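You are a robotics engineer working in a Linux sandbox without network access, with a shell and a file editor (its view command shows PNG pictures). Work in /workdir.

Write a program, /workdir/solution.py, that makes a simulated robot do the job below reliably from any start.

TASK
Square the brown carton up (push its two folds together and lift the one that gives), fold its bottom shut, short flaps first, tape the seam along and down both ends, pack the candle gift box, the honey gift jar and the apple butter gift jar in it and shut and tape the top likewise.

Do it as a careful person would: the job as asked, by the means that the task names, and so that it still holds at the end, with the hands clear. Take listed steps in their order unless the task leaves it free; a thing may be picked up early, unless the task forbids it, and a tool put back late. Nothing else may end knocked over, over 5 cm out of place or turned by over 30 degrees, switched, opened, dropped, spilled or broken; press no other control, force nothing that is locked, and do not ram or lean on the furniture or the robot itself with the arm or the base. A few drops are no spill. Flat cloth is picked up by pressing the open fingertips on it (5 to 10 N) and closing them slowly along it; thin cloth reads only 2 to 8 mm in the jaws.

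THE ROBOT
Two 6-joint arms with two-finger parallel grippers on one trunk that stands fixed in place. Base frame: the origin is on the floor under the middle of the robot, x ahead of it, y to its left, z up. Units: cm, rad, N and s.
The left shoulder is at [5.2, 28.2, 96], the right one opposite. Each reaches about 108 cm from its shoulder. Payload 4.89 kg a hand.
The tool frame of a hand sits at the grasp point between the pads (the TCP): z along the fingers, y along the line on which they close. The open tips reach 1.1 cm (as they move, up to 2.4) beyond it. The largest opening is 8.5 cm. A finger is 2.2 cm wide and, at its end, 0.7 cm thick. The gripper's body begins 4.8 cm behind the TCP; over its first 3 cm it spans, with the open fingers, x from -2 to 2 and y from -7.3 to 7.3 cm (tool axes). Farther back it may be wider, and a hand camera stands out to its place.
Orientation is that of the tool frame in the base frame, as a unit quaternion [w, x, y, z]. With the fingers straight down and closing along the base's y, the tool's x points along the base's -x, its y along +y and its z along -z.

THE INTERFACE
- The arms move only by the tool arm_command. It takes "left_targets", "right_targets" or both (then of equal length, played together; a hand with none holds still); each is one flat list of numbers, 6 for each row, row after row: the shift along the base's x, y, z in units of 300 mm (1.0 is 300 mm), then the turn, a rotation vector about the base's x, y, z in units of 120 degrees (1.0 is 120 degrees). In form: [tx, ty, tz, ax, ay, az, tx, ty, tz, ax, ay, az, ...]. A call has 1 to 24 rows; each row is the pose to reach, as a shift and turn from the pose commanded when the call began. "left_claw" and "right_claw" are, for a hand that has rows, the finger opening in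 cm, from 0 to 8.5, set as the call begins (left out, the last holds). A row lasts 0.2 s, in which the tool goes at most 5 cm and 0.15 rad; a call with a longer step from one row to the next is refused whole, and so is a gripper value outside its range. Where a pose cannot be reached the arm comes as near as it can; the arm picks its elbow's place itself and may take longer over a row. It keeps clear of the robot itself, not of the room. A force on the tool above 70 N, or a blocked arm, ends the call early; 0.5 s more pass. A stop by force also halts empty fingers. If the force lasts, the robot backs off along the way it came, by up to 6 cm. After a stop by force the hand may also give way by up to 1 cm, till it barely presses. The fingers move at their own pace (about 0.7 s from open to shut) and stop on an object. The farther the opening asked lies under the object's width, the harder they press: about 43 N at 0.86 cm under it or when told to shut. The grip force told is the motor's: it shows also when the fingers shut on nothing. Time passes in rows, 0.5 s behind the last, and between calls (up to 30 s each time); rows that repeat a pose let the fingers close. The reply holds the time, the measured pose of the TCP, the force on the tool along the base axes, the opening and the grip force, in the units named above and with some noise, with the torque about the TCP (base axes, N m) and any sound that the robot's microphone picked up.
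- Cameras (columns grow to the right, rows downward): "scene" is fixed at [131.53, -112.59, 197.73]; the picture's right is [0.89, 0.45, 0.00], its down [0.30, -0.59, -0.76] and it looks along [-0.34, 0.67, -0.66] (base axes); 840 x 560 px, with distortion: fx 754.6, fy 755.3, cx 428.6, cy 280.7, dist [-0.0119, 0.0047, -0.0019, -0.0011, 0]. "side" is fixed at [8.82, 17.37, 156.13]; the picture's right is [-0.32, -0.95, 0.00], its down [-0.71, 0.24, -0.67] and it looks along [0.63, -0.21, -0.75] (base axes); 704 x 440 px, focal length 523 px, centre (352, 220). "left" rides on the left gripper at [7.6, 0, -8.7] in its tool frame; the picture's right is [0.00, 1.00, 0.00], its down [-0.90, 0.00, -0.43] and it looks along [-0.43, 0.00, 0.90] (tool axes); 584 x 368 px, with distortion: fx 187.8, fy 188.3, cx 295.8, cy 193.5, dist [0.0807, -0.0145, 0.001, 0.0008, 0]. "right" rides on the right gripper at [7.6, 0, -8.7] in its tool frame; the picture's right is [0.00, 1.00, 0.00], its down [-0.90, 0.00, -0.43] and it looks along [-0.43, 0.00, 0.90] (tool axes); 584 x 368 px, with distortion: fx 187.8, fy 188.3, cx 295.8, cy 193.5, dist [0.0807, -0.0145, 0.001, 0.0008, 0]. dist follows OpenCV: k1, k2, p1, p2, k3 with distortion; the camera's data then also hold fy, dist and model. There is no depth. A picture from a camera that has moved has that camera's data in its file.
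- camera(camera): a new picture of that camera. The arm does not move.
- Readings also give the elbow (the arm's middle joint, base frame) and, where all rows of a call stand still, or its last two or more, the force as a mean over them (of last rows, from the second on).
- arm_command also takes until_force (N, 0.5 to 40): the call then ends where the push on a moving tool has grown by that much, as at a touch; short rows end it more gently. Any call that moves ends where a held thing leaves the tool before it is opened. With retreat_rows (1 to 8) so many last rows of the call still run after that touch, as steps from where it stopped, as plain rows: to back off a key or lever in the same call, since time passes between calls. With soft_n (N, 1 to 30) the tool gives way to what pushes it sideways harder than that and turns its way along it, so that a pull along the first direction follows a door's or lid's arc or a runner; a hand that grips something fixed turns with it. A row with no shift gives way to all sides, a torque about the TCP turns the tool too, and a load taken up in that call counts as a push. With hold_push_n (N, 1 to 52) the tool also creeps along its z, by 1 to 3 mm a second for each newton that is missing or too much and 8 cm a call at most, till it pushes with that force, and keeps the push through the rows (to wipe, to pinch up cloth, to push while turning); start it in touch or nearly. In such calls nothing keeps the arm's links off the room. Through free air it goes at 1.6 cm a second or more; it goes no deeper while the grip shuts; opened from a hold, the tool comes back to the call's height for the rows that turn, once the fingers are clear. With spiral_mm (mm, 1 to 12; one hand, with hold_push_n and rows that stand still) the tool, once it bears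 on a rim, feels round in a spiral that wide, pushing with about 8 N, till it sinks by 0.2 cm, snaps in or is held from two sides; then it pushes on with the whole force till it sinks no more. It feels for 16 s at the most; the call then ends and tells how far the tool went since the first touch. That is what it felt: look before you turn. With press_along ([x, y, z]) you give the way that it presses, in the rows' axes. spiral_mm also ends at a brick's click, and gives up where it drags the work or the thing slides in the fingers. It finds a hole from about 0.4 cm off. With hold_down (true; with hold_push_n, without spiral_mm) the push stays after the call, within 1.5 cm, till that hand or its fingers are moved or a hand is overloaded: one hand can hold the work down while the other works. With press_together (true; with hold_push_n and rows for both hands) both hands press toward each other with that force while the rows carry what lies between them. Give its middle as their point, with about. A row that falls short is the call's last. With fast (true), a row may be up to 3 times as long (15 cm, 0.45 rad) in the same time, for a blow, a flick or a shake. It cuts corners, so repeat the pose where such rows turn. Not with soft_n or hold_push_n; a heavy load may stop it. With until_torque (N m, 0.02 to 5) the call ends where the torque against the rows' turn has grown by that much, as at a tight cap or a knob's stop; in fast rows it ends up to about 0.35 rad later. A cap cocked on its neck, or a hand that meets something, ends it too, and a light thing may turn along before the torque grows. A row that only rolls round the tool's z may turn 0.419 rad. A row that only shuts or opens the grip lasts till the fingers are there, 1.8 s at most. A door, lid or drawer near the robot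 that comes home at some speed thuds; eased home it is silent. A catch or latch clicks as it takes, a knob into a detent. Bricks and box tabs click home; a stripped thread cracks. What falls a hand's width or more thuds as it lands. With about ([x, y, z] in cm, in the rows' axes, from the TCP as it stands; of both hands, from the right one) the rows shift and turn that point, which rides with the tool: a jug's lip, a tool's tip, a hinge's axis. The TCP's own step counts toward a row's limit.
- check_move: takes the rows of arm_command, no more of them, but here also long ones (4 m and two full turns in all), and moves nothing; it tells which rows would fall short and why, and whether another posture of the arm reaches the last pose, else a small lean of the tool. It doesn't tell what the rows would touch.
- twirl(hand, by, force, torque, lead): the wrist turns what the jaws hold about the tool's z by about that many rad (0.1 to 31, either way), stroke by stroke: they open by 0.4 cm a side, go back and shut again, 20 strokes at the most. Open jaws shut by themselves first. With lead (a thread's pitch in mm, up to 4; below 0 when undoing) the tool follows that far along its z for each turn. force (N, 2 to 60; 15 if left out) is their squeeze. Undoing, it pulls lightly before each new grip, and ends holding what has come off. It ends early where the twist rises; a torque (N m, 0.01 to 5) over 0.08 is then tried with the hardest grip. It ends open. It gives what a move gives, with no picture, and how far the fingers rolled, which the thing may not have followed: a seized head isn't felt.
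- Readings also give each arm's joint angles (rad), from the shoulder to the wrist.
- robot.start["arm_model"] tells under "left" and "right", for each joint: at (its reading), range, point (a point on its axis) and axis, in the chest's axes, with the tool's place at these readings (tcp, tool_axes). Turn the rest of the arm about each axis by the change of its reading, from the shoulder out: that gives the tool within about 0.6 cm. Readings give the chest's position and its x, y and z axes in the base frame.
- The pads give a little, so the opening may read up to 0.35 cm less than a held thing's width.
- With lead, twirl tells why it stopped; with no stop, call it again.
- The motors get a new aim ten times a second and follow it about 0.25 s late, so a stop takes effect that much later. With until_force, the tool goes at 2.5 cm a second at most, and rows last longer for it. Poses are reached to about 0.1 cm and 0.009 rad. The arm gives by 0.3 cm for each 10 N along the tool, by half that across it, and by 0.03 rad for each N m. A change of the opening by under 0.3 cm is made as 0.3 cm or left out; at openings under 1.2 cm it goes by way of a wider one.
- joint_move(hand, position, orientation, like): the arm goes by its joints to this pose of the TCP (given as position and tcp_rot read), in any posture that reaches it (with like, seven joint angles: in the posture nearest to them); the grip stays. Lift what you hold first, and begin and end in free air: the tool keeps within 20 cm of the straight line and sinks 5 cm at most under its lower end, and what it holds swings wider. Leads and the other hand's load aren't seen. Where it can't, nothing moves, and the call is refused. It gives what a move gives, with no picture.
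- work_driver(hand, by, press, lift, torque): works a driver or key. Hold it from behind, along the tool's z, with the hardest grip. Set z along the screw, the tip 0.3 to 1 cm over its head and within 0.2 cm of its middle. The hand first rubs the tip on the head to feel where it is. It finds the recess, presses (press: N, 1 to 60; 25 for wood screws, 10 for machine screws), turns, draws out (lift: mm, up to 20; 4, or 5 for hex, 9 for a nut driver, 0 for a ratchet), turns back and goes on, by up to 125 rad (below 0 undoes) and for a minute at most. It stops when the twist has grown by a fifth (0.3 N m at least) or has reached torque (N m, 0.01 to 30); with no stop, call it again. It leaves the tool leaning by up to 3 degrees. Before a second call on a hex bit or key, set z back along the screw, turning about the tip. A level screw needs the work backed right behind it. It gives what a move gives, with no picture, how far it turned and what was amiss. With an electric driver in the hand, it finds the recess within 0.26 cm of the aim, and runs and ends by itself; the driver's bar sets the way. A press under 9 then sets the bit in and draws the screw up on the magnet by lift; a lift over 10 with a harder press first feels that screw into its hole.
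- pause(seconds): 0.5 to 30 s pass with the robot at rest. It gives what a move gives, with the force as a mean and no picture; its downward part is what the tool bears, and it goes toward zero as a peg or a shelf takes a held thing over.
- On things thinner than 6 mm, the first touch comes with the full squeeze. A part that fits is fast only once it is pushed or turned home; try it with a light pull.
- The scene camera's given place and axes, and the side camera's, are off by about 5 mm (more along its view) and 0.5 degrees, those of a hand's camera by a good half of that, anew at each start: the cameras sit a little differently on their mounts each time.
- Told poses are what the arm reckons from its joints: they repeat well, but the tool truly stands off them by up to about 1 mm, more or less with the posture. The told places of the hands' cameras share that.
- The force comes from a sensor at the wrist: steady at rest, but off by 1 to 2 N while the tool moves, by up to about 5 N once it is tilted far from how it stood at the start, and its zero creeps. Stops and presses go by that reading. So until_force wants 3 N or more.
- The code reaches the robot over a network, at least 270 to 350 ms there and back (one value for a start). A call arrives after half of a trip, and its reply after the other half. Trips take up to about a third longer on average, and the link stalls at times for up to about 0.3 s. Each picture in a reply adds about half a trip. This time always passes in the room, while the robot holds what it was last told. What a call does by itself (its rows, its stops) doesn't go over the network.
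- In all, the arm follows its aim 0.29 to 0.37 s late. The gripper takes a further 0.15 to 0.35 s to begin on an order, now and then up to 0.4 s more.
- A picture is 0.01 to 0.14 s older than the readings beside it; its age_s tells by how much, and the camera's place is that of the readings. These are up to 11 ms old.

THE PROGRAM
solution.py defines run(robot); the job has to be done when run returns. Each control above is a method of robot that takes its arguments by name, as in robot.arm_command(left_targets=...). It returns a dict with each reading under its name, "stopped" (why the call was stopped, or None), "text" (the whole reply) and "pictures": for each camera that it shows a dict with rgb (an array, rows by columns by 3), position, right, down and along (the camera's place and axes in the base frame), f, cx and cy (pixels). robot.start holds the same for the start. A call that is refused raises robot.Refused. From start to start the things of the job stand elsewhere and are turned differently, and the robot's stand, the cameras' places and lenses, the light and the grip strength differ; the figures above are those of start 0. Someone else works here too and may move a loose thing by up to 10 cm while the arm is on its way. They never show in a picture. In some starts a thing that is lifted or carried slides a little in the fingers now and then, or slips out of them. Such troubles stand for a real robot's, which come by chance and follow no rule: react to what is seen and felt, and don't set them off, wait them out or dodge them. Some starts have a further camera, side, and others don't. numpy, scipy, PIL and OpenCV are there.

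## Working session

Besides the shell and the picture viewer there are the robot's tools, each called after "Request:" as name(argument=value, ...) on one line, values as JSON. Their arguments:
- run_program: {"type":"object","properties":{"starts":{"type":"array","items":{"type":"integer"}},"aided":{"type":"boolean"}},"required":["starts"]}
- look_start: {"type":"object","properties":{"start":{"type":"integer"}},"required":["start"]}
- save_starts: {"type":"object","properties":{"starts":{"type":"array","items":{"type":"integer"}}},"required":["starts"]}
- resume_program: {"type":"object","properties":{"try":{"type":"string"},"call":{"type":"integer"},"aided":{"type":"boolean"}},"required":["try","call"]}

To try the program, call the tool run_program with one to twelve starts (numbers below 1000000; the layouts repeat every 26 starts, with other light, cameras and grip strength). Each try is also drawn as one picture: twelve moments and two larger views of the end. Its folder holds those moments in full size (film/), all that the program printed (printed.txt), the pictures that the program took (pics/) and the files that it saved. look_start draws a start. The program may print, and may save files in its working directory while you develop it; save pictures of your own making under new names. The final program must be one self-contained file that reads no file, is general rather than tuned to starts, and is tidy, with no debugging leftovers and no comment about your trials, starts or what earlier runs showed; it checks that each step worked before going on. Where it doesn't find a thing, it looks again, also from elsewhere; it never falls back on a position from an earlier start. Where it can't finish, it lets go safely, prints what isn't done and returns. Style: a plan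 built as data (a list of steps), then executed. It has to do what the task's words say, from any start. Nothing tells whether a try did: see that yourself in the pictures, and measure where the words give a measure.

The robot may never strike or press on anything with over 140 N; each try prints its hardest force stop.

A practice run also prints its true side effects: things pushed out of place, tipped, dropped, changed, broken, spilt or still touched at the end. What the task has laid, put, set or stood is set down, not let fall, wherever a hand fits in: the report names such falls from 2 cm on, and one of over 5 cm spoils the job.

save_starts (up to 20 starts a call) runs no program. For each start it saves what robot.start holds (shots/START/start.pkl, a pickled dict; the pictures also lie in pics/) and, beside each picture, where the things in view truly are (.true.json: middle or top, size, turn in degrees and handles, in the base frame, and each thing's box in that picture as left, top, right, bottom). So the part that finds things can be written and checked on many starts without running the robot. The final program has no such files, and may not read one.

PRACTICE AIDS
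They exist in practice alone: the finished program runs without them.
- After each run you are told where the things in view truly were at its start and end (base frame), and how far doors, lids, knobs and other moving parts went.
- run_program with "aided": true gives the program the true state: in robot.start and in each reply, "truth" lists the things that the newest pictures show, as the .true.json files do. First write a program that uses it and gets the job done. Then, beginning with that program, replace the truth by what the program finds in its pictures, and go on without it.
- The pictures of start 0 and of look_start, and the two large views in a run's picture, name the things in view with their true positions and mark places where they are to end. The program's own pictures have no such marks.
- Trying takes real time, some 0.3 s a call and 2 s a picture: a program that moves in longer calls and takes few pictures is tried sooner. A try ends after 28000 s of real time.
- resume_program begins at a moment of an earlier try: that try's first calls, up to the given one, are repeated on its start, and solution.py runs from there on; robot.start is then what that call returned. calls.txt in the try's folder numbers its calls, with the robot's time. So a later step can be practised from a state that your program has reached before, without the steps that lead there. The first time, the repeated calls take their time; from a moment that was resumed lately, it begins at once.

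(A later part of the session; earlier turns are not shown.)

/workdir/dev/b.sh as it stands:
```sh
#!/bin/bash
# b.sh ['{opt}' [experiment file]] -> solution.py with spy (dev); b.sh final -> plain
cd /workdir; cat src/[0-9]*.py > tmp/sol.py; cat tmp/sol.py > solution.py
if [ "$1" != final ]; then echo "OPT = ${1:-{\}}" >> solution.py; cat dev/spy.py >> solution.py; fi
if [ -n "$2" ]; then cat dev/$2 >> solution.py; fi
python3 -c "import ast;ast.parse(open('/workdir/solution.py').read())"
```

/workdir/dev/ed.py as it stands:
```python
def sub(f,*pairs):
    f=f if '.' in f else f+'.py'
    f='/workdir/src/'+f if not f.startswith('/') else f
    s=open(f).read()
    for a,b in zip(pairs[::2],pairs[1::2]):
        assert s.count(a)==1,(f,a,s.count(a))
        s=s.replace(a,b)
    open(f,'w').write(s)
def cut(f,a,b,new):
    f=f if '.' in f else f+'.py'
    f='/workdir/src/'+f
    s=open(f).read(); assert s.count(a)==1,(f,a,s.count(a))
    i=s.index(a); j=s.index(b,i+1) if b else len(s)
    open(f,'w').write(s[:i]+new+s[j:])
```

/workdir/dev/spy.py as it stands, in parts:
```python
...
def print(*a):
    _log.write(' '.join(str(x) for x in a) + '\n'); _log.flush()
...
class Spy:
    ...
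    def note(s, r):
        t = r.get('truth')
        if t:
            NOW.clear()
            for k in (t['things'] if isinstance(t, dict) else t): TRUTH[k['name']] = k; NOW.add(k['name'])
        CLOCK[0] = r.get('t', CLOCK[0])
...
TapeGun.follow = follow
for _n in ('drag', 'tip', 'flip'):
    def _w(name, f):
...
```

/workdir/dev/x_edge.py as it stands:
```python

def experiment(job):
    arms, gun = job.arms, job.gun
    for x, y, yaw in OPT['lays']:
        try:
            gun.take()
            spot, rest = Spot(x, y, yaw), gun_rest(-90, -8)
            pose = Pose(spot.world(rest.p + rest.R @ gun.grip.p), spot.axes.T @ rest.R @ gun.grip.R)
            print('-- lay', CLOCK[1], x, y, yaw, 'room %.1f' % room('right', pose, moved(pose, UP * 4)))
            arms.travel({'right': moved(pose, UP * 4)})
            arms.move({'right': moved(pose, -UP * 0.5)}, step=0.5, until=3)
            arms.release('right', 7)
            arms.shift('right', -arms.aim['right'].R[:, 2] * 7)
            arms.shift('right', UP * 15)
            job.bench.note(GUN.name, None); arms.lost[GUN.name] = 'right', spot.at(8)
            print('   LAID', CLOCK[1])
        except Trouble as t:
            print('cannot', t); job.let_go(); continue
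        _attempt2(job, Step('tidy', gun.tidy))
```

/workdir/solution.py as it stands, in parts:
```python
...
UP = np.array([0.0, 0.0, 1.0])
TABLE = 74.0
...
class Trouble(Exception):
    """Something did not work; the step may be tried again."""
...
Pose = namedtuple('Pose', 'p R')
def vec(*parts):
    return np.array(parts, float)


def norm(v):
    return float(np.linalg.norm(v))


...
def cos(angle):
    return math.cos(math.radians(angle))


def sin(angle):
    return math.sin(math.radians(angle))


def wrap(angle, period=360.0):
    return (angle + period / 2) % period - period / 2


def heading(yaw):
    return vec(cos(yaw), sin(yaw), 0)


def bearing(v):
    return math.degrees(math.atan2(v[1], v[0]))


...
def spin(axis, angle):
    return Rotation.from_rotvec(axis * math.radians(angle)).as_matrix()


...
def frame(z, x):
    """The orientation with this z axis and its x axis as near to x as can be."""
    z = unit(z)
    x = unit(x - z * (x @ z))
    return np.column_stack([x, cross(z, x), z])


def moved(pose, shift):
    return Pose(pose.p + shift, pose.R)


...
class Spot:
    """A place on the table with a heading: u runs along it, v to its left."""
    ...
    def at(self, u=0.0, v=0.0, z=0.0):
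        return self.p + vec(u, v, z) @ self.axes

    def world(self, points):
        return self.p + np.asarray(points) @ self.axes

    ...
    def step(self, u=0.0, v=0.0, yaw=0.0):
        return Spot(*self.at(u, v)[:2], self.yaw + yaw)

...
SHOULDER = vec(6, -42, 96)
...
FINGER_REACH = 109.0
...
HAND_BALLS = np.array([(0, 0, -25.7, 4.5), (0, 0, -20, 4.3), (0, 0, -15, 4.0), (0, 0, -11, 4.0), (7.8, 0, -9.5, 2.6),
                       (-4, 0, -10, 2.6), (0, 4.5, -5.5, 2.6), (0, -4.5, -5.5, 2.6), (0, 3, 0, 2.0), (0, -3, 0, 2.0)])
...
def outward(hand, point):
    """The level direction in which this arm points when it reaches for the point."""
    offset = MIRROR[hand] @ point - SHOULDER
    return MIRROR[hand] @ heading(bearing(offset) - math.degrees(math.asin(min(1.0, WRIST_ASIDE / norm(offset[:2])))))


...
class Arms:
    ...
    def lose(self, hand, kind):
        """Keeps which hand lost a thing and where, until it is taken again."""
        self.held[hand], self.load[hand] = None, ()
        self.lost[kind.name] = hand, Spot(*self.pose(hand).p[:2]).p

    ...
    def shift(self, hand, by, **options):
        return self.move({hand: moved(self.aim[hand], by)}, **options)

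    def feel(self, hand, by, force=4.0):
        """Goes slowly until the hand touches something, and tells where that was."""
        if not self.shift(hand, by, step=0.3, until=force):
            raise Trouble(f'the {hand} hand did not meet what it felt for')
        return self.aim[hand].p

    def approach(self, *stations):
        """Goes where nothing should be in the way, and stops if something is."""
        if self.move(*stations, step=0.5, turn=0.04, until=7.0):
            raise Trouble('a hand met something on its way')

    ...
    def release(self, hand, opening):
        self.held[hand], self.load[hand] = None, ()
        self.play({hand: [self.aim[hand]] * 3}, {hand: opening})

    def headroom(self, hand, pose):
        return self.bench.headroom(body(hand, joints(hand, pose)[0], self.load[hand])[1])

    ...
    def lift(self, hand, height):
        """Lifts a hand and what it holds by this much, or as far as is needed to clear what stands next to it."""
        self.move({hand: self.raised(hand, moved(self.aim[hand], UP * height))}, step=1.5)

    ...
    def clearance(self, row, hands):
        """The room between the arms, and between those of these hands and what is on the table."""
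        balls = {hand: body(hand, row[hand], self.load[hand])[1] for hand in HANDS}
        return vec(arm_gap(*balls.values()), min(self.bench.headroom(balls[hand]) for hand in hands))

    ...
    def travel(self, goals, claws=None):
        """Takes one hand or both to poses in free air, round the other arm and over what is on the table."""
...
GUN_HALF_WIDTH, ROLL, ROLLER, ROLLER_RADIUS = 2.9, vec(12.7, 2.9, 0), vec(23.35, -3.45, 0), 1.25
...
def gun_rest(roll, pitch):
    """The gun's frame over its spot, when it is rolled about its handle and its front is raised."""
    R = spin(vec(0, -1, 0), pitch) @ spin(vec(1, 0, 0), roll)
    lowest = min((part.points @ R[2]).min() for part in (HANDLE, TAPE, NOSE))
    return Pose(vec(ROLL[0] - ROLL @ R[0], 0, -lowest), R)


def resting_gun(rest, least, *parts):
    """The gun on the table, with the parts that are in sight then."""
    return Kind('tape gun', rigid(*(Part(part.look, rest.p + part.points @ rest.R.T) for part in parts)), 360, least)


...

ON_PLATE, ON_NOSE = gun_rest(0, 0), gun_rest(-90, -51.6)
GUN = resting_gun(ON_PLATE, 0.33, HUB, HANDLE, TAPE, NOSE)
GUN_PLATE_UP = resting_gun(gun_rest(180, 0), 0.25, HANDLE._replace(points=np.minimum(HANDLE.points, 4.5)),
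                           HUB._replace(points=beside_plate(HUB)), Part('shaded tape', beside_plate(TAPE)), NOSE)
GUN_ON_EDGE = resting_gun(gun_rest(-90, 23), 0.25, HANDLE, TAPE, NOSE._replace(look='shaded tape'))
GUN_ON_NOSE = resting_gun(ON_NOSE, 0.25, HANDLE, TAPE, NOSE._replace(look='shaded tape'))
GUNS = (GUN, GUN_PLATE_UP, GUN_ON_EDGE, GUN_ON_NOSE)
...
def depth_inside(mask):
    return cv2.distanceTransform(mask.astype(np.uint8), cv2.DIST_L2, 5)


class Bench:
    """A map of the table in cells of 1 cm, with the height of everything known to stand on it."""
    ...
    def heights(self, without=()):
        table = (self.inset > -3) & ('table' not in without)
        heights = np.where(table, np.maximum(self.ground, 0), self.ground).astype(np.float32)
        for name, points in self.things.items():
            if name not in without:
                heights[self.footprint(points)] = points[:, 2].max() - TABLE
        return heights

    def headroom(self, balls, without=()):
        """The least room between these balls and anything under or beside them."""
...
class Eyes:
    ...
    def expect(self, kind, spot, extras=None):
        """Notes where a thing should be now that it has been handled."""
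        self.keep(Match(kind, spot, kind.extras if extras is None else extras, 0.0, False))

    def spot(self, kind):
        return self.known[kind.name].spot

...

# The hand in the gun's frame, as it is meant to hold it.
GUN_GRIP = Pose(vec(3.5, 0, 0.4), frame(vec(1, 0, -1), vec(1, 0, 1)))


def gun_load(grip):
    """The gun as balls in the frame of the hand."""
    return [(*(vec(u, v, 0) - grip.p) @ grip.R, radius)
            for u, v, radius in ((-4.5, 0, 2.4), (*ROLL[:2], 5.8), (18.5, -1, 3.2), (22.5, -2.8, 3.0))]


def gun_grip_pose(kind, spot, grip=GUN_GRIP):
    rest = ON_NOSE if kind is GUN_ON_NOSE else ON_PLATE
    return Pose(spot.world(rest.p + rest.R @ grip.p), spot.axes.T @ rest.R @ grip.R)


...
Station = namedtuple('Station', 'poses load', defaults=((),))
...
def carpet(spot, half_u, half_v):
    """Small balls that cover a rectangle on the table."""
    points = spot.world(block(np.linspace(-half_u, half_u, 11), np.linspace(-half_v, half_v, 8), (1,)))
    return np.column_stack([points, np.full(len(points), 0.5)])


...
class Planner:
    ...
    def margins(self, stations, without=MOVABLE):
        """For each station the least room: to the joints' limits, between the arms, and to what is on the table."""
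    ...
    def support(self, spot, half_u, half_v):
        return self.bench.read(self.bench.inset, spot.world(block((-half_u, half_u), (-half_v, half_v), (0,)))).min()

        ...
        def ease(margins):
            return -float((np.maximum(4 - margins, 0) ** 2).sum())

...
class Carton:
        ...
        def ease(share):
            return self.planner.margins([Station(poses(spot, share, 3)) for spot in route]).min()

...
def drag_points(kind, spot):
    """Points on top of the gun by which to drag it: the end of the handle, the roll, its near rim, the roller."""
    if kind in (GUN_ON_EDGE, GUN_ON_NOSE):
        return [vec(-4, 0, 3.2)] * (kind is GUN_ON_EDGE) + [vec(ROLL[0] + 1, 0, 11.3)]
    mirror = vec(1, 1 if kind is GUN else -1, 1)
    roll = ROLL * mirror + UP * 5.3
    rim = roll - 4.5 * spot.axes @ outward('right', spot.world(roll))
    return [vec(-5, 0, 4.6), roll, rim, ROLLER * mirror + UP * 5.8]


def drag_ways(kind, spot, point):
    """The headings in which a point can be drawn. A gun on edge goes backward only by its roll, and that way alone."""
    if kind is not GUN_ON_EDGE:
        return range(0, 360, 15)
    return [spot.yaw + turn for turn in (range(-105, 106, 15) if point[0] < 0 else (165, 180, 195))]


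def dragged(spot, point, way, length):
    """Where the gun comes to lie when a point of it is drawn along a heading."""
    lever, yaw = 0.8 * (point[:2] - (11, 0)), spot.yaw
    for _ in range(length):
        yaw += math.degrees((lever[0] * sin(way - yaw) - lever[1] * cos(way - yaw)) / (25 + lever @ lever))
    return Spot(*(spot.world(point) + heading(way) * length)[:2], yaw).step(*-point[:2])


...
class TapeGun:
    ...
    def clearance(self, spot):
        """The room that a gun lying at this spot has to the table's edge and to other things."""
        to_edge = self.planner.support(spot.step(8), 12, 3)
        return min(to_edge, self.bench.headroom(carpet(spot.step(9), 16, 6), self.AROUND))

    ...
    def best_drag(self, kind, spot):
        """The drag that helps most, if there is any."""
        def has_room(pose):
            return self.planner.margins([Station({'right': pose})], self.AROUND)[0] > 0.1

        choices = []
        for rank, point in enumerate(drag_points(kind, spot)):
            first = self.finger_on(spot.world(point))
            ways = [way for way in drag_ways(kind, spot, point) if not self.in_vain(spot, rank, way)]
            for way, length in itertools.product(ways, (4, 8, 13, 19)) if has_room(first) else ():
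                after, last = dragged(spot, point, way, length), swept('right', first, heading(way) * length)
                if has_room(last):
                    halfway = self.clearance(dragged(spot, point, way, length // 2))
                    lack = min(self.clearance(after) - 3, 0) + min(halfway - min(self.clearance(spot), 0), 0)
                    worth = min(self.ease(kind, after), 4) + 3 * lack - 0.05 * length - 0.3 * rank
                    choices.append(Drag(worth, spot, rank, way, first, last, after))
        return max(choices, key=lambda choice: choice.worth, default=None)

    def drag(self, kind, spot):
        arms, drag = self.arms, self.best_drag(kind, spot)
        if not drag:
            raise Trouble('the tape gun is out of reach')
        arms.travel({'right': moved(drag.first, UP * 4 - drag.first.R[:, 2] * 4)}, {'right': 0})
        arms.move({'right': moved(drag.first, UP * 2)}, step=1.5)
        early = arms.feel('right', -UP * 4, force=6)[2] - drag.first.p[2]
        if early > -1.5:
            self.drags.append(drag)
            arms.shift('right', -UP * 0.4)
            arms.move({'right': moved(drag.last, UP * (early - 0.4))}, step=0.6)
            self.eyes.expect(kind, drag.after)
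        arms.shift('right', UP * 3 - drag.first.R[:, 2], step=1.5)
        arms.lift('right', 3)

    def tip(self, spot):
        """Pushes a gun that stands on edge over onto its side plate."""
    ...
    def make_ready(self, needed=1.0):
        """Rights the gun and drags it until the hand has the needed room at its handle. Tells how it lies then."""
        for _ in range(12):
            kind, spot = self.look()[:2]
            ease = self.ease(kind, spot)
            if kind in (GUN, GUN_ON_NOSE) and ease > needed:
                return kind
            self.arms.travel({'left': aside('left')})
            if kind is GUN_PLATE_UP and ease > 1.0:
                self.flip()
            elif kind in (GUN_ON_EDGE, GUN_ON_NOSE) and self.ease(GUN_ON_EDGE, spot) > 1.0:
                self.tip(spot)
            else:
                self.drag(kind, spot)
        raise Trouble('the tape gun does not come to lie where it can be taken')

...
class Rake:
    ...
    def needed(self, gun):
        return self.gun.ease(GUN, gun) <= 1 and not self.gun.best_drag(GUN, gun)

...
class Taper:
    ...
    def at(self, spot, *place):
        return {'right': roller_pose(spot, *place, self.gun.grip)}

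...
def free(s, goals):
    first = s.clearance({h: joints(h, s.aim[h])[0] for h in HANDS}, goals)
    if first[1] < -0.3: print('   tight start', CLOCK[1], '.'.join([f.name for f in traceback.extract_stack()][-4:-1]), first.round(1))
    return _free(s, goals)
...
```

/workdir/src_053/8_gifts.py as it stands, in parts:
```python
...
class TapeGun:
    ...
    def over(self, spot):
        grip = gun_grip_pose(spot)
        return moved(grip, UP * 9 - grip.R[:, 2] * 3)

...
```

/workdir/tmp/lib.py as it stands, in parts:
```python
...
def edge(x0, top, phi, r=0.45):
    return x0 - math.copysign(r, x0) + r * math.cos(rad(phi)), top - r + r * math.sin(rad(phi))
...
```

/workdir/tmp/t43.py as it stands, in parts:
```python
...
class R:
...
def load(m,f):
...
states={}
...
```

Request:
resume_program(try="098_start135", call=528)

```text
start 135: the program ran to its end; ended at 2902 s after 662 calls; force stops 0; side effects: none; picture: runs/099_start135/film.png
truly, at the start (base frame, cm): brown carton middle [74.1, -10.1, 74.2], turned -44.0 degrees; candle gift box middle [66.8, 16.4, 75.6], turned -161.0 degrees; brown carton inside top [70.6, -13.6, 81.8], turned -44.0 degrees; honey gift jar middle [70.0, 31.6, 77.0], turned 102.0 degrees; apple butter gift jar middle [50.4, 12.0, 77.0], turned -52.0 degrees; brown carton left bottom flap middle [65.3, -14.1, 74.8], turned to 0.0 degrees (shut 90.0, open 0.0); brown carton front bottom flap middle [67.5, -16.8, 74.2], turned to 0.0 degrees (shut 90.0, open 0.0); brown carton left wall middle [71.6, -7.6, 74.8], turned to 2.0 degrees (shut 90.0, open 0.0); brown carton back bottom flap middle [78.2, -27.3, 75.1], turned to 0.0 degrees (shut 90.0, open 0.0); brown carton right bottom flap middle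 [81.0, -29.5, 74.4], turned to -0.0 degrees (shut 90.0, open 0.0); brown carton back wall middle [84.8, -20.6, 75.1], turned to 178.0 degrees (shut 90.0, open 0.0); brown carton left top flap middle [77.8, -1.2, 74.8], turned to 0.0 degrees (shut 90.0, open 0.0); brown carton front top flap middle [80.6, -3.4, 74.2], turned to 0.0 degrees (shut 90.0, open 0.0); brown carton right wall middle [87.3, -23.0, 74.4], turned to 2.0 degrees (shut 90.0, open 0.0)
truly, at the end (base frame, cm): brown carton middle [62.5, -10.0, 87.1], turned -45.0 degrees; candle gift box middle [52.4, 32.0, 75.6], turned -180.0 degrees; brown carton inside top [67.9, -4.6, 92.1], turned -45.0 degrees; honey gift jar middle [70.0, 31.6, 77.0], turned 102.0 degrees; apple butter gift jar middle [42.2, 17.9, 77.0], turned -52.0 degrees; brown carton right bottom flap middle [73.3, -9.9, 92.0], turned to 94.3 degrees (shut 90.0, open 0.0); brown carton back bottom flap middle [70.9, -2.1, 92.7], turned to 90.5 degrees (shut 90.0, open 0.0); brown carton right wall middle [76.0, -12.6, 87.1], turned to 88.9 degrees (shut 90.0, open 0.0); brown carton back wall middle [73.6, 0.6, 87.1], turned to 91.1 degrees (shut 90.0, open 0.0); red tape gun middle [95.3, -2.1, 78.9], turned 102.0 degrees; brown carton front bottom flap middle [65.2, -7.3, 92.7], turned to 90.3 degrees (shut 90.0, open 0.0); brown carton left bottom flap middle [62.8, 0.5, 92.2], turned to 92.3 degrees (shut 90.0, open 0.0); brown carton right top flap middle [75.9, -12.6, 78.2], turned to 0.8 degrees (shut 90.0, open 0.0); brown carton back top flap middle [73.5, 0.6, 77.8], turned to 1.9 degrees (shut 90.0, open 0.0); brown carton left wall middle [60.1, 3.2, 87.1], turned to 88.9 degrees (shut 90.0, open 0.0); leaflet middle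 [105.5, 25.5, 87.3], turned -40.0 degrees
truly, parts that move: brown carton left bottom flap turns from 90 (shut) to 0 (open) degrees: 0 at the start, 0 to 92.3 on the way, 92.3 at the end; brown carton front bottom flap turns from 90 (shut) to 0 (open) degrees: 0 at the start, 0 to 90.4 on the way, 90.3 at the end; brown carton left wall turns from 90 (shut) to 0 (open) degrees: 2 at the start, 2 to 88.9 on the way, 88.9 at the end; brown carton back bottom flap turns from 90 (shut) to 0 (open) degrees: 0 at the start, 0 to 90.5 on the way, 90.5 at the end; brown carton right bottom flap turns from 90 (shut) to 0 (open) degrees: -0 at the start, -0 to 94.3 on the way, 94.3 at the end; brown carton back wall turns from 90 (shut) to 0 (open) degrees: 178 at the start, 91.1 to 178 on the way, 91.1 at the end; brown carton left top flap turns from 90 (shut) to 0 (open) degrees: 0 at the start, 0 to 0 on the way, 0 at the end; brown carton front top flap turns from 90 (shut) to 0 (open) degrees: 0 at the start, -1.1 to 0.5 on the way, 0 at the end
```

```bash
cd /workdir; cut -c1-140 runs/099*/log.txt | head -130
```

```text
   see 532 gun 111.3 -39.6 57  s275.70 
   see 536 gun 111.3 -39.6 57  s286.34 
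   do 537 drag
   see 550 gun 103.1 -36.7 1  s290.85 
   do 551 drag
   see 564 gun 102.6 -38.8 18  s300.46 
   see 566 gun 102.2 -39.2 18  s123.97 
-- lay 572 94 -24 102 room 7.0
   LAID 578
== tidy call 578 t 1458
   see 582 gun-edge 93.0 -29.1 95  s213.78 
   seek 582 tape gun True
   see 586 gun-edge 93.1 -29.3 95  s219.69 
   do 587 drag
   see 600 gun-edge 95.9 -28.9 106  s259.20 
   see 604 gun-edge 95.9 -28.9 106  s254.49 
   do 605 drag
   see 618 gun-edge 97.3 -31.8 105  s257.62 
   do 619 tip
   see 628 gun 108.6 -29.8 83  s244.00 
   see 632 gun 108.6 -29.8 83  s247.20 
   do 633 drag
   see 646 gun 101.9 -25.7 21  s304.64 
   see 650 gun 101.9 -25.7 21  s304.48 
   see 652 gun 101.5 -26.1 21  s124.39 
   see 668 gun 102.8 -39.0 17  s301.55 
   see 672 gun 102.8 -39.0 17  s304.69 
   see 674 gun 102.3 -39.4 17  s123.32 
-- lay 680 93 -22 86 room 12.4
   LAID 686
== tidy call 686 t 1707
   see 691 gun-edge 91.7 -26.5 83  s193.82 
   seek 691 tape gun True
   see 695 gun-edge 91.7 -26.5 82  s195.52 
   do 696 drag
   see 709 gun-edge 92.8 -27.0 86  s219.22 
   see 713 gun-edge 92.8 -26.8 87  s201.83 
   do 714 drag
   see 727 gun-edge 94.0 -27.1 91  s229.37 
   see 731 gun-edge 94.0 -26.9 92  s216.85 
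   do 732 drag
   see 745 gun-edge 93.9 -27.2 91  s222.52 
   see 749 gun-edge 94.0 -26.9 91  s218.61 
   do 750 drag
   see 763 gun-edge 95.1 -27.2 95  s242.36 
   see 767 gun-edge 95.1 -27.1 96  s235.55 
   do 768 drag
   see 781 gun-edge 95.1 -27.3 95  s240.93 
   see 785 gun-edge 95.1 -27.0 96  s233.87 
   do 786 drag
   see 799 gun-edge 96.1 -27.2 99  s250.27 
   see 803 gun-edge 96.0 -27.0 100  s244.87 
   do 804 drag
   see 817 gun-edge 95.3 -27.1 96  s237.74 
   do 818 drag
   see 831 gun-edge 96.7 -23.1 98  s253.22 
   do 832 drag
   see 845 gun-edge 96.7 -23.2 98  s279.52 
   see 849 gun-edge 96.7 -23.4 99  s245.79 
   do 850 drag
   see 863 gun-edge 97.4 -23.3 101  s260.77 
   see 867 gun-edge 97.4 -23.3 102  s253.06 
   do 868 drag
   see 881 gun-edge 97.4 -23.3 100  s288.99 
   see 885 gun-edge 97.4 -23.4 102  s252.06 
   do 886 drag
tidy: the tape gun does not come to lie where it can be taken
   see 900 gun-edge 96.6 -23.4 97  s265.26 
   see 904 gun-edge 96.6 -23.5 98  s244.04 
   do 905 drag
   see 918 gun-edge 100.4 -17.3 110  s282.91 
   see 922 gun-edge 100.4 -17.3 110  s283.00 
   do 923 drag
   !! 932 drag.lift ['right hand out of reach, approached as far as the arm can: row 2 (row 2: joint 3 at its end (1 is at the shoul']
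   text ['left_joint angles: [-0.278, -0.035, 0.0, 1.765, 1.728, 1.571, -0.276]', 'right_joint angles: [0.079, 1.36, 0.0, 0.019, 1.728, 1.62
      right [102.6 -22.2  93. ] [ 0.08  1.37  0.    1.71  1.63 -2.98] -0.3
      right [102.6 -22.2  94.5] [ 0.08  1.35  0.    1.7   1.63 -2.98] -0.6
      right [102.6 -22.2  94.5] [ 0.08  1.35  0.    1.7   1.63 -2.98] -0.6
tidy: a pose was out of reach
   see 938 gun-edge 100.3 -16.9 110  s350.72 
   see 942 gun-edge 100.4 -17.2 110  s279.38 
   do 943 drag
   see 956 gun 99.8 -16.8 93  s194.48 
   see 960 gun-edge 99.7 -17.5 107  s279.82 
   see 964 gun-edge 99.7 -17.5 107  s276.34 
   do 965 drag
   see 978 gun-edge 100.3 -13.5 110  s280.88 
   do 979 drag
   see 993 gun-edge 100.1 -13.1 111  s345.20 
   see 997 gun-edge 100.3 -13.5 110  s280.26 
   do 998 drag
   see 1012 gun-edge 99.4 -13.6 106  s321.46 
   see 1016 gun-edge 99.4 -13.6 106  s275.72 
   do 1017 drag
   see 1030 gun-edge 99.2 -9.8 108  s278.48 
   do 1031 drag
   see 1045 gun-edge 99.1 -9.5 109  s324.70 
   see 1049 gun-edge 99.2 -9.7 108  s276.62 
   do 1050 drag
   see 1064 gun-edge 98.2 -9.8 104  s299.69 
   see 1068 gun-edge 98.2 -9.9 104  s271.85 
   do 1069 drag
tidy: the tape gun is out of reach
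   see 1074 gun-edge 98.2 -9.9 104  s273.45 
   do 1075 drag
   see 1089 gun-edge 98.2 -9.8 105  s317.05 
   see 1093 gun-edge 98.2 -9.9 104  s271.30 
   do 1094 drag
   see 1108 gun-edge 97.2 -10.0 100  s283.39 
   see 1112 gun-edge 97.3 -10.2 100  s263.28 
   do 1113 drag
   see 1127 gun-edge 97.2 -10.2 100  s284.05 
   see 1131 gun-edge 97.3 -10.0 100  s266.07 
   do 1132 drag
tidy: the tape gun is out of reach
   see 1137 gun-edge 97.3 -10.2 100  s265.54 
   do 1138 drag
   see 1152 gun-edge 96.4 -10.2 97  s267.03 
   see 1156 gun-edge 96.5 -10.3 96  s257.69 
   do 1157 drag
   see 1170 gun-edge 97.3 -10.4 100  s267.73 
   do 1171 drag
tidy: the tape gun is out of reach
   see 1176 gun-edge 97.3 -10.1 100  s266.46 
   do 1177 drag
cannot the tape gun is out of reach
   see 1182 gun-edge 97.3 -10.1 100  s265.90 
   do 1183 drag
cannot the tape gun is out of reach
   see 1188 gun-edge 97.3 -10.1 100  s265.35 
```

```bash
cd /workdir/dev; python3 - <<'E'
from ed import *
sub('3_sight',"ON_PLATE, ON_NOSE = gun_rest(0, 0), gun_rest(-90, -51.6)","ON_PLATE, ON_EDGE, ON_NOSE = gun_rest(0, 0), gun_rest(-90, 23), gun_rest(-90, -51.6)",
 "resting_gun(gun_rest(-90, 23), 0.25,","resting_gun(ON_EDGE, 0.25,")
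sub('6_poses',"    rest = ON_NOSE if kind is GUN_ON_NOSE else ON_PLATE\n","    rest = ON_NOSE if kind is GUN_ON_NOSE else ON_EDGE if kind is GUN_ON_EDGE else ON_PLATE\n",
'''# The hand in the gun's frame, as it is meant to hold it.
GUN_GRIP = Pose(vec(3.5, 0, 0.4), frame(vec(1, 0, -1), vec(1, 0, 1)))
''','''# The hand in the gun's frame: as it is meant to hold it, and across the roll of a gun that stands on edge.
GUN_GRIP = Pose(vec(3.5, 0, 0.4), frame(vec(1, 0, -1), vec(1, 0, 1)))
ROLL_GRIPS = [Pose(ROLL - 3 * heading(way), frame(heading(way), vec(side, 0, 0)))
              for way in (95, 80, 65) for side in (1, -1)]
''')
sub('8b_gun',
'''    if kind in (GUN_ON_EDGE, GUN_ON_NOSE):
        return [vec(-4, 0, 3.2)] * (kind is GUN_ON_EDGE) + [vec(ROLL[0] + 1, 0, 11.3)]
''','',
"Points on top of the gun by which to drag it:","Points on a lying gun by which to drag it:",
"for way in drag_ways(kind, spot, point) if","for way in range(0, 360, 15) if",
'''        arms.shift('right', UP * 3 - drag.first.R[:, 2], step=1.5)
        arms.lift('right', 3)
''','''        arms.shift('right', UP * 6 - drag.first.R[:, 2] * 2, step=1.5)

    def room_over(self, pose):
        """The room that the hand has in a pose and just above it."""
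        stations = [Station({'right': moved(pose, UP * height)}) for height in (0, 6)]
        return self.planner.margins(stations, self.AROUND).min()

    def hold_on_roll(self, kind, spot):
        """The best grip on the roll of a gun on edge, and the pose for it, leaning sideways if that is needed."""
        choices = []
        for grip, lean in itertools.product(ROLL_GRIPS, range(-24, 25, 6)):
            pose = gun_grip_pose(kind, spot, grip)
            pose = Pose(pose.p, spin(spot.u, lean) @ pose.R)
            choices.append((min(self.room_over(pose), 1.5) - abs(lean) / 40, grip, pose))
        _, grip, pose = max(choices, key=lambda choice: choice[0])
        if self.room_over(pose) < 0:
            raise Trouble('the tape gun is out of reach')
        return grip, pose

    def place_to_tip(self, kind, grip):
        """The roomiest spot beside the carton to stand the gun on edge, to tip it over and to take it."""
        def worth(spot):
            rooms = self.room_over(gun_grip_pose(kind, spot, grip)), self.clearance(spot), self.ease(GUN_ON_EDGE, spot)
            return min(*rooms, 4) + 0.1 * min(self.ease(GUN, spot.step(0, -9)), 4)

        return max((self.planner.work.step(u, v, yaw).step(-ROLL[0])
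                    for u in range(30, 61, 6) for v in range(-6, 31, 6) for yaw in range(0, 360, 30)), key=worth)

    def carry(self, kind, spot):
        """Takes a gun that stands on edge by its roll, and stands it where there is room to tip it over."""
        arms, (grip, pose) = self.arms, self.hold_on_roll(kind, spot)
        goal = self.place_to_tip(kind, grip)
        arms.travel({'right': moved(pose, UP * 6)}, {'right': 8.5})
        arms.approach({'right': pose})
        arms.grip('right', kind, 4.0, 2 * GUN_HALF_WIDTH - 0.3, gun_load(grip))
        try:
            arms.lift('right', 4)
            arms.travel({'right': moved(gun_grip_pose(kind, goal, grip), UP * 4)})
            self.eyes.expect(kind, goal)
        finally:
            if arms.held['right']:
                arms.feel('right', -UP * (arms.aim['right'].p[2] - TABLE - 5))
                arms.release('right', 8.5)
                arms.lose('right', GUN)
        arms.lift('right', 6)
''',
'''            elif kind in (GUN_ON_EDGE, GUN_ON_NOSE) and self.ease(GUN_ON_EDGE, spot) > 1.0:
                self.tip(spot)
            else:
                self.drag(kind, spot)
''','''            elif kind in (GUN, GUN_PLATE_UP):
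                self.drag(kind, spot)
            elif self.ease(GUN_ON_EDGE, spot) > 1.0:
                self.tip(spot)
            else:
                self.carry(kind, spot)
''',
"Rights the gun and drags it until","Rights the gun and moves it until")
cut('8b_gun','def drag_ways(','def dragged(','')
sub('/workdir/dev/spy.py',"('drag', 'tip', 'flip')","('drag', 'tip', 'flip', 'carry')")
E
cd ..; dev/b.sh final; awk 'length>120{print FILENAME": "FNR": "length}' solution.py; cat > tmp/t45.py <<'E'
from t43 import *
m=sol; rng=np.random.default_rng(int(sys.argv[1])); n=0; tot=0; ok=0
while n<int(sys.argv[2]):
    L=rng.choice(list(states)); f=states[L]; j=load(sol,f); p=j.planner; b=j.bench; b.note(sol.GUN.name,None); g=j.gun
    s=p.work.step(rng.uniform(20,55),rng.uniform(-12,25),rng.uniform(0,360)).step(-12); k=m.GUNS[rng.choice([2,2,3])]
    if p.support(s.step(8),12,3)>1 and b.headroom(sol.carpet(s.step(8),14,3),('table',))>0:
        tot+=1
        if g.ease(m.GUN_ON_EDGE,s)>1 or k is m.GUN_ON_NOSE and g.ease(k,s)>1: continue
        n+=1; t0=time.time(); d=m.norm((s.at(12.7)-m.SHOULDER)[:2]); rel=m.wrap(s.yaw-m.bearing(m.outward('right',s.at(12.7))))
        try:
            grip,pose=g.hold_on_roll(k,s); goal=g.place_to_tip(k,grip); ok+=1
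            r=min(g.room_over(m.gun_grip_pose(k,goal,grip)),g.clearance(goal),g.ease(m.GUN_ON_EDGE,goal))
            if r<2 or n<5: print(L,k is m.GUN_ON_NOSE,'d %.0f rel %.0f'%(d,rel),'goal',np.round((*goal.p[:2],goal.yaw)),'r %.1f take %.1f t%.1f'%(r,g.ease(m.GUN,goal.step(0,-9)),time.time()-t0),flush=True)
        except m.Trouble: print(L,k is m.GUN_ON_NOSE,'d %.0f rel %.0f'%(d,rel),'FAR; to carton %.0f'%m.norm(s.at(12.7)-p.work.p),flush=True)
print(tot,n,ok)
E
cd tmp; time python3 t45.py 1 50
```

```text
8 False d 100 rel 98 goal [ 87. -39.  46.] r 3.6 take 12.8 t1.9
14 False d 92 rel 137 goal [ 84. -31.  15.] r 4.1 take 6.6 t1.9
4 False d 81 rel -19 goal [ 90. -15. 252.] r -5.5 take -2.4 t1.7
11 False d 104 rel -118 FAR; to carton 50
7 True d 113 rel 123 FAR; to carton 54
14 False d 88 rel -156 FAR; to carton 23
5 True d 113 rel -86 FAR; to carton 56
6 False d 103 rel 175 FAR; to carton 40
7 False d 108 rel 87 FAR; to carton 51
16 False d 107 rel 138 FAR; to carton 53
25 False d 111 rel 87 FAR; to carton 57
1 False d 114 rel -116 FAR; to carton 58
1 True d 112 rel -36 FAR; to carton 55
22 False d 87 rel 169 FAR; to carton 25
21 False d 108 rel -75 FAR; to carton 52
10 True d 87 rel -26 FAR; to carton 45
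1 False d 107 rel 116 FAR; to carton 46
25 False d 108 rel -101 FAR; to carton 56
22 False d 110 rel -49 FAR; to carton 57
18 True d 107 rel -28 FAR; to carton 50
12 True d 104 rel 54 FAR; to carton 49
5 False d 112 rel -81 FAR; to carton 53
9 False d 103 rel -73 FAR; to carton 44
13 False d 62 rel -135 goal [ 90. -14. 279.] r 0.5 take -2.3 t1.7
25 False d 98 rel -145 FAR; to carton 31
95 50 29
real	1m0.105s
user	0m58.968s
sys	0m0.651s
```

```bash
cd /workdir/dev; python3 - <<'E'
from ed import *
sub('8b_gun','''        return max((self.planner.work.step(u, v, yaw).step(-ROLL[0])
                    for u in range(30, 61, 6) for v in range(-6, 31, 6) for yaw in range(0, 360, 30)), key=worth)
''','''        free = (self.bench.inset > 8) & (depth_inside(self.bench.heights(self.AROUND) <= 0) > 12)
        places = [place for place in Bench.CELLS[::5, ::5][free[::5, ::5]] if norm(place - SHOULDER) < FINGER_REACH]
        return max((Spot(*place[:2], yaw).step(-ROLL[0]) for place in places for yaw in range(0, 360, 30)), key=worth)
''',"The roomiest spot beside the carton to stand","The roomiest spot to stand")
E
cd ..; dev/b.sh final; awk 'length>120{print FILENAME": "FNR": "length}' solution.py; cat > tmp/t46.py <<'E'
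from t43 import *
m=sol
for L in (4,13,25,0,7,16):
    j=load(m,states[L]); g=j.gun; j.bench.note(m.GUN.name,None); out=[]
    for k,gi in ((m.GUN_ON_EDGE,3),(m.GUN_ON_EDGE,4),(m.GUN_ON_NOSE,0),(m.GUN_ON_NOSE,3)):
        grip=m.ROLL_GRIPS[gi]; t0=time.time(); goal=g.place_to_tip(k,grip)
        r=min(g.room_over(m.gun_grip_pose(k,goal,grip)),g.clearance(goal),g.ease(m.GUN_ON_EDGE,goal))
        out.append('%s r%.1f k%.1f t%.0f'%(np.round((*goal.p[:2],goal.yaw)),r,g.ease(m.GUN,goal.step(0,-9)),time.time()-t0))
    print(L,out,flush=True)
# hand against the gun itself
for k in (m.GUN_ON_EDGE,m.GUN_ON_NOSE):
  s=m.Spot(0,0,0); rest=m.ON_EDGE if k is m.GUN_ON_EDGE else m.ON_NOSE
  pts=np.vstack([[(u,v,0) for u in np.arange(-6.2,7,1) for v in (-1,1)],[(m.ROLLER[0]+1.3*m.cos(a),m.ROLLER[1]+1.3*m.sin(a),0) for a in range(0,360,30)],[(18.5+3.2*m.cos(a),-1+3.2*m.sin(a),0) for a in range(0,360,30)]])
  pts=s.world(rest.p+pts@rest.R.T)
  for gr in m.ROLL_GRIPS:
    p=m.gun_grip_pose(k,s,gr); B=m.HAND_BALLS[:8]; c=p.p+B[:,:3]@p.R.T
    print(k is m.GUN_ON_NOSE,'tilt %.0f'%np.degrees(np.arctan2(p.R[0,2],-p.R[2,2])),'cam',np.sign(p.R[0,0]),'gap %.1f'%(np.linalg.norm(c[:,None]-pts[None],axis=2)-B[:,3:]).min(),'z %.1f'%(p.p[2]-74))
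E
cd tmp; python3 t46.py
```

```text
4 ['[ 51. -74. 210.] r4.5 k8.1 t2', '[ 51. -74. 210.] r4.5 k8.1 t2', '[ 51. -74. 210.] r4.5 k8.1 t2', '[ 51. -74. 210.] r4.5 k8.1 t2']
13 ['[ 45. -92. 270.] r4.5 k4.9 t3', '[ 45. -92. 270.] r4.5 k4.9 t3', '[ 51. -94. 210.] r5.0 k15.7 t3', '[ 51. -94. 210.] r5.0 k15.7 t3']
25 ['[ 89. -24. 330.] r4.5 k0.5 t2', '[ 94. -29. 330.] r3.4 k4.5 t2', '[ 96. -19. 240.] r4.2 k-9.9 t2', '[ 96. -19. 240.] r4.2 k-9.9 t2']
0 ['[ 92. -30.   0.] r4.4 k0.3 t2', '[ 94. -29. 330.] r3.4 k4.5 t2', '[ 96. -19. 240.] r3.6 k-9.9 t2', '[ 96. -19. 240.] r3.6 k-9.9 t2']
7 ['[ 94. -24. 330.] r2.8 k0.5 t1', '[ 94. -24. 330.] r2.5 k0.5 t2', '[106. -19. 210.] r4.4 k-27.4 t2', '[106. -19. 210.] r4.4 k-27.4 t2']
16 ['[ 94. -39. 330.] r4.0 k4.4 t2', '[ 94. -39. 330.] r4.0 k4.4 t2', '[ 96. -24. 240.] r5.0 k-7.8 t2', '[ 96. -24. 240.] r5.0 k-7.8 t2']
False tilt 18 cam 1.0 gap 1.8 z 8.5
False tilt 18 cam -1.0 gap 2.9 z 8.5
False tilt 33 cam 1.0 gap 4.0 z 8.2
False tilt 33 cam -1.0 gap 4.4 z 8.2
False tilt 48 cam 1.0 gap 3.6 z 7.6
False tilt 48 cam -1.0 gap 1.6 z 7.6
True tilt -57 cam 1.0 gap 1.8 z 7.4
True tilt -57 cam -1.0 gap 2.9 z 7.4
True tilt -42 cam 1.0 gap 4.0 z 7.9
True tilt -42 cam -1.0 gap 4.4 z 7.9
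True tilt -27 cam 1.0 gap 3.6 z 8.4
True tilt -27 cam -1.0 gap 1.6 z 8.4
```

```bash
cd /workdir; dev/b.sh "{'resume':('098_start135',528),'state':528,'lays':[(94,-24,102),(93,-22,86),(90,-26,86),(100,-27,86),(105,-41,58)]}" x_edge.py
```

```text
(no output)
```

Request:
resume_program(try="098_start135", call=528)

```text
start 135: the program ran to its end; ended at 2347 s after 385 calls; force stops 0; side effects: none; picture: runs/100_start135/film.png
truly, at the start (base frame, cm): brown carton middle [74.1, -10.1, 74.2], turned -44.0 degrees; candle gift box middle [66.8, 16.4, 75.6], turned -161.0 degrees; brown carton inside top [70.6, -13.6, 81.8], turned -44.0 degrees; honey gift jar middle [70.0, 31.6, 77.0], turned 102.0 degrees; apple butter gift jar middle [50.4, 12.0, 77.0], turned -52.0 degrees; brown carton left bottom flap middle [65.3, -14.1, 74.8], turned to 0.0 degrees (shut 90.0, open 0.0); brown carton front bottom flap middle [67.5, -16.8, 74.2], turned to 0.0 degrees (shut 90.0, open 0.0); brown carton left wall middle [71.6, -7.6, 74.8], turned to 2.0 degrees (shut 90.0, open 0.0); brown carton back bottom flap middle [78.2, -27.3, 75.1], turned to 0.0 degrees (shut 90.0, open 0.0); brown carton right bottom flap middle [81.0, -29.5, 74.4], turned to -0.0 degrees (shut 90.0, open 0.0); brown carton back wall middle [84.8, -20.6, 75.1], turned to 178.0 degrees (shut 90.0, open 0.0); brown carton left top flap middle [77.8, -1.2, 74.8], turned to 0.0 degrees (shut 90.0, open 0.0); brown carton front top flap middle [80.6, -3.4, 74.2], turned to 0.0 degrees (shut 90.0, open 0.0); brown carton right wall middle [87.3, -23.0, 74.4], turned to 2.0 degrees (shut 90.0, open 0.0)
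truly, at the end (base frame, cm): brown carton middle [62.5, -10.0, 87.1], turned -45.0 degrees; candle gift box middle [52.4, 32.0, 75.6], turned -180.0 degrees; brown carton inside top [67.9, -4.6, 92.1], turned -45.0 degrees; honey gift jar middle [70.0, 31.6, 77.0], turned 102.0 degrees; apple butter gift jar middle [42.2, 17.9, 77.0], turned -52.0 degrees; red tape gun middle [111.2, -35.4, 76.9], turned 18.0 degrees; brown carton right wall middle [76.0, -12.6, 87.1], turned to 88.9 degrees (shut 90.0, open 0.0); brown carton right top flap middle [75.9, -12.6, 78.2], turned to 0.8 degrees (shut 90.0, open 0.0); brown carton right bottom flap middle [73.3, -9.9, 92.0], turned to 94.3 degrees (shut 90.0, open 0.0); brown carton left wall middle [60.1, 3.2, 87.1], turned to 88.9 degrees (shut 90.0, open 0.0)
truly, parts that move: brown carton left bottom flap turns from 90 (shut) to 0 (open) degrees: 0 at the start, 0 to 92.3 on the way, 92.3 at the end; brown carton front bottom flap turns from 90 (shut) to 0 (open) degrees: 0 at the start, 0 to 90.3 on the way, 90.3 at the end; brown carton left wall turns from 90 (shut) to 0 (open) degrees: 2 at the start, 2 to 88.9 on the way, 88.9 at the end; brown carton back bottom flap turns from 90 (shut) to 0 (open) degrees: 0 at the start, 0 to 90.5 on the way, 90.5 at the end; brown carton right bottom flap turns from 90 (shut) to 0 (open) degrees: -0 at the start, -0 to 94.3 on the way, 94.3 at the end; brown carton back wall turns from 90 (shut) to 0 (open) degrees: 178 at the start, 91.1 to 178 on the way, 91.1 at the end; brown carton left top flap turns from 90 (shut) to 0 (open) degrees: 0 at the start, 0 to 0 on the way, 0 at the end; brown carton front top flap turns from 90 (shut) to 0 (open) degrees: 0 at the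 start, 0 to 0 on the way, 0 at the end
```

```bash
cd /workdir; cut -c1-110 runs/100*/log.txt | awk '{k=$3" "$4; if ($1=="see" && p==$3 && (($4-x)^2+($5-y)^2)<1) next; p=$3; x=$4; y=$5; if ($1!="seek") print}' | head -90; grep -E " carry" runs/100*/forces.txt | sed 's/ l .* r / r /' | cut -c1-110 | head -14
```

```text
   see 532 gun 111.3 -39.6 57  s275.24 
   do 537 drag
   see 549 gun 103.4 -36.5 1  s289.27 
   do 550 drag
   see 562 gun 102.7 -38.7 19  s300.25 
-- lay 570 94 -24 102 room 7.0
   LAID 576
== tidy call 576 t 1456
   see 580 gun-edge 94.1 -28.5 99  s219.24 
   see 584 gun-edge 94.1 -28.7 99  s229.69 
   do 585 carry
   see 598 gun-edge 89.0 -25.8 30  s161.97 
   do 599 tip
   see 608 gun 94.0 -36.2 13  s289.33 
   see 630 gun 103.0 -38.9 18  s299.54 
-- lay 642 93 -22 86 room 12.4
   LAID 648
== tidy call 648 t 1631
   see 653 gun-edge 91.5 -26.3 82  s193.46 
   see 657 gun-edge 91.4 -26.3 81  s195.37 
   do 658 carry
   see 670 gun-edge 89.1 -25.9 30  s161.74 
   do 671 tip
   see 680 gun 94.3 -36.0 10  s287.22 
   see 703 gun 103.2 -39.0 18  s300.40 
-- lay 715 90 -26 86 room 14.4
   !! 716 experiment.travel ['SLIP z 34 8']
cannot the tape gun has slipped from the right hand
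   see 721 gun 102.3 -38.8 23  s301.92 
-- lay 729 100 -27 86 room 6.1
   LAID 735
== tidy call 735 t 1838
   see 739 gun-edge 98.5 -31.5 82  s200.15 
   see 743 gun-edge 98.5 -31.5 81  s207.33 
   do 744 carry
   see 762 gun-edge 94.3 -22.9 -31  s172.85 
   do 763 tip
   see 772 gun 87.5 -32.8 -50  s266.67 
   do 781 drag
   see 793 gun 90.8 -30.5 -40  s284.37 
   do 794 drag
   see 806 gun 96.2 -36.3 -42  s292.93 
   hold 823 [-0.1 -0.1  0.2] pitch -1.4 True
   see 831 gun 103.3 -39.3 17  s300.79 
-- lay 839 105 -41 58 room 4.1
   LAID 845
== tidy call 845 t 2147
   see 849 gun 102.4 -43.9 42  s176.39 
   see 853 gun-edge 102.0 -44.0 54  s174.67 
   do 858 carry
   see 875 gun-edge 94.4 -23.3 -30  s171.89 
   do 876 tip
   see 885 gun 87.4 -33.5 -47  s258.40 
   hold 909 [-0.4 -0.1 -0.1] pitch -2.9 True
Not done: lay the carton on its side; stand it on its bottom; spread the long top flaps; pack the candle gift 
586 1480 carry.travel r [26.1  8.9 14.4] F[ 1 -1  1] w8.5 g0 
587 1483 carry.approach r [26.   8.8  8.5] F[ 2 -1  1] w8.5 g0 
588 1486 carry.grip r [26.   8.7  8.6] F[1 0 1] w5.4 g30 
589 1487 carry.lift r [26.   8.8 12.5] F[ 1 -1 -3] w5.4 g30 
590 1493 carry.travel r [32.8 11.  12.4] F[ 1 -1 -3] w5.4 g30 
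591 1495 carry.travel r [33.2 11.2 12.5] F[ 1 -1 -3] w5.4 g30 
592 1499 carry.feel r [33.2 11.2  8.6] F[ 1 -1  0] w5.4 g30 stopped in row 16 (right hand): the force on the t
593 1501 carry.release r [33.2 11.2  8.6] F[ 1 -1  1] w8.5 g0 
594 1504 carry.lift r [33.2 11.2 20.6] F[ 1 -1  1] w8.5 g0 
659 1657 carry.travel r [25.  11.1 14.5] F[ 1 -1  0] w8.5 g0 
660 1660 carry.approach r [24.9 11.1  8.5] F[1 0 0] w8.5 g0 
661 1663 carry.grip r [25.  11.1  8.5] F[ 1 -2  2] w5.6 g30 
662 1664 carry.lift r [24.9 11.1 12.5] F[ 1 -1 -3] w5.6 g30 
663 1669 carry.travel r [33.3 11.2 12.5] F[ 0 -1 -3] w5.6 g30 
```

```bash
cd /workdir; dev/b.sh final; rm -rf src_100; cp -r src src_100; cp solution.py tmp/solution_100.py; awk 'length>120{print FILENAME": "FNR": "length}' solution.py; python3 -m pyflakes solution.py 2>&1 | head; wc -l solution.py
```

```text
python3.13: No module named pyflakes
2298 solution.py
```

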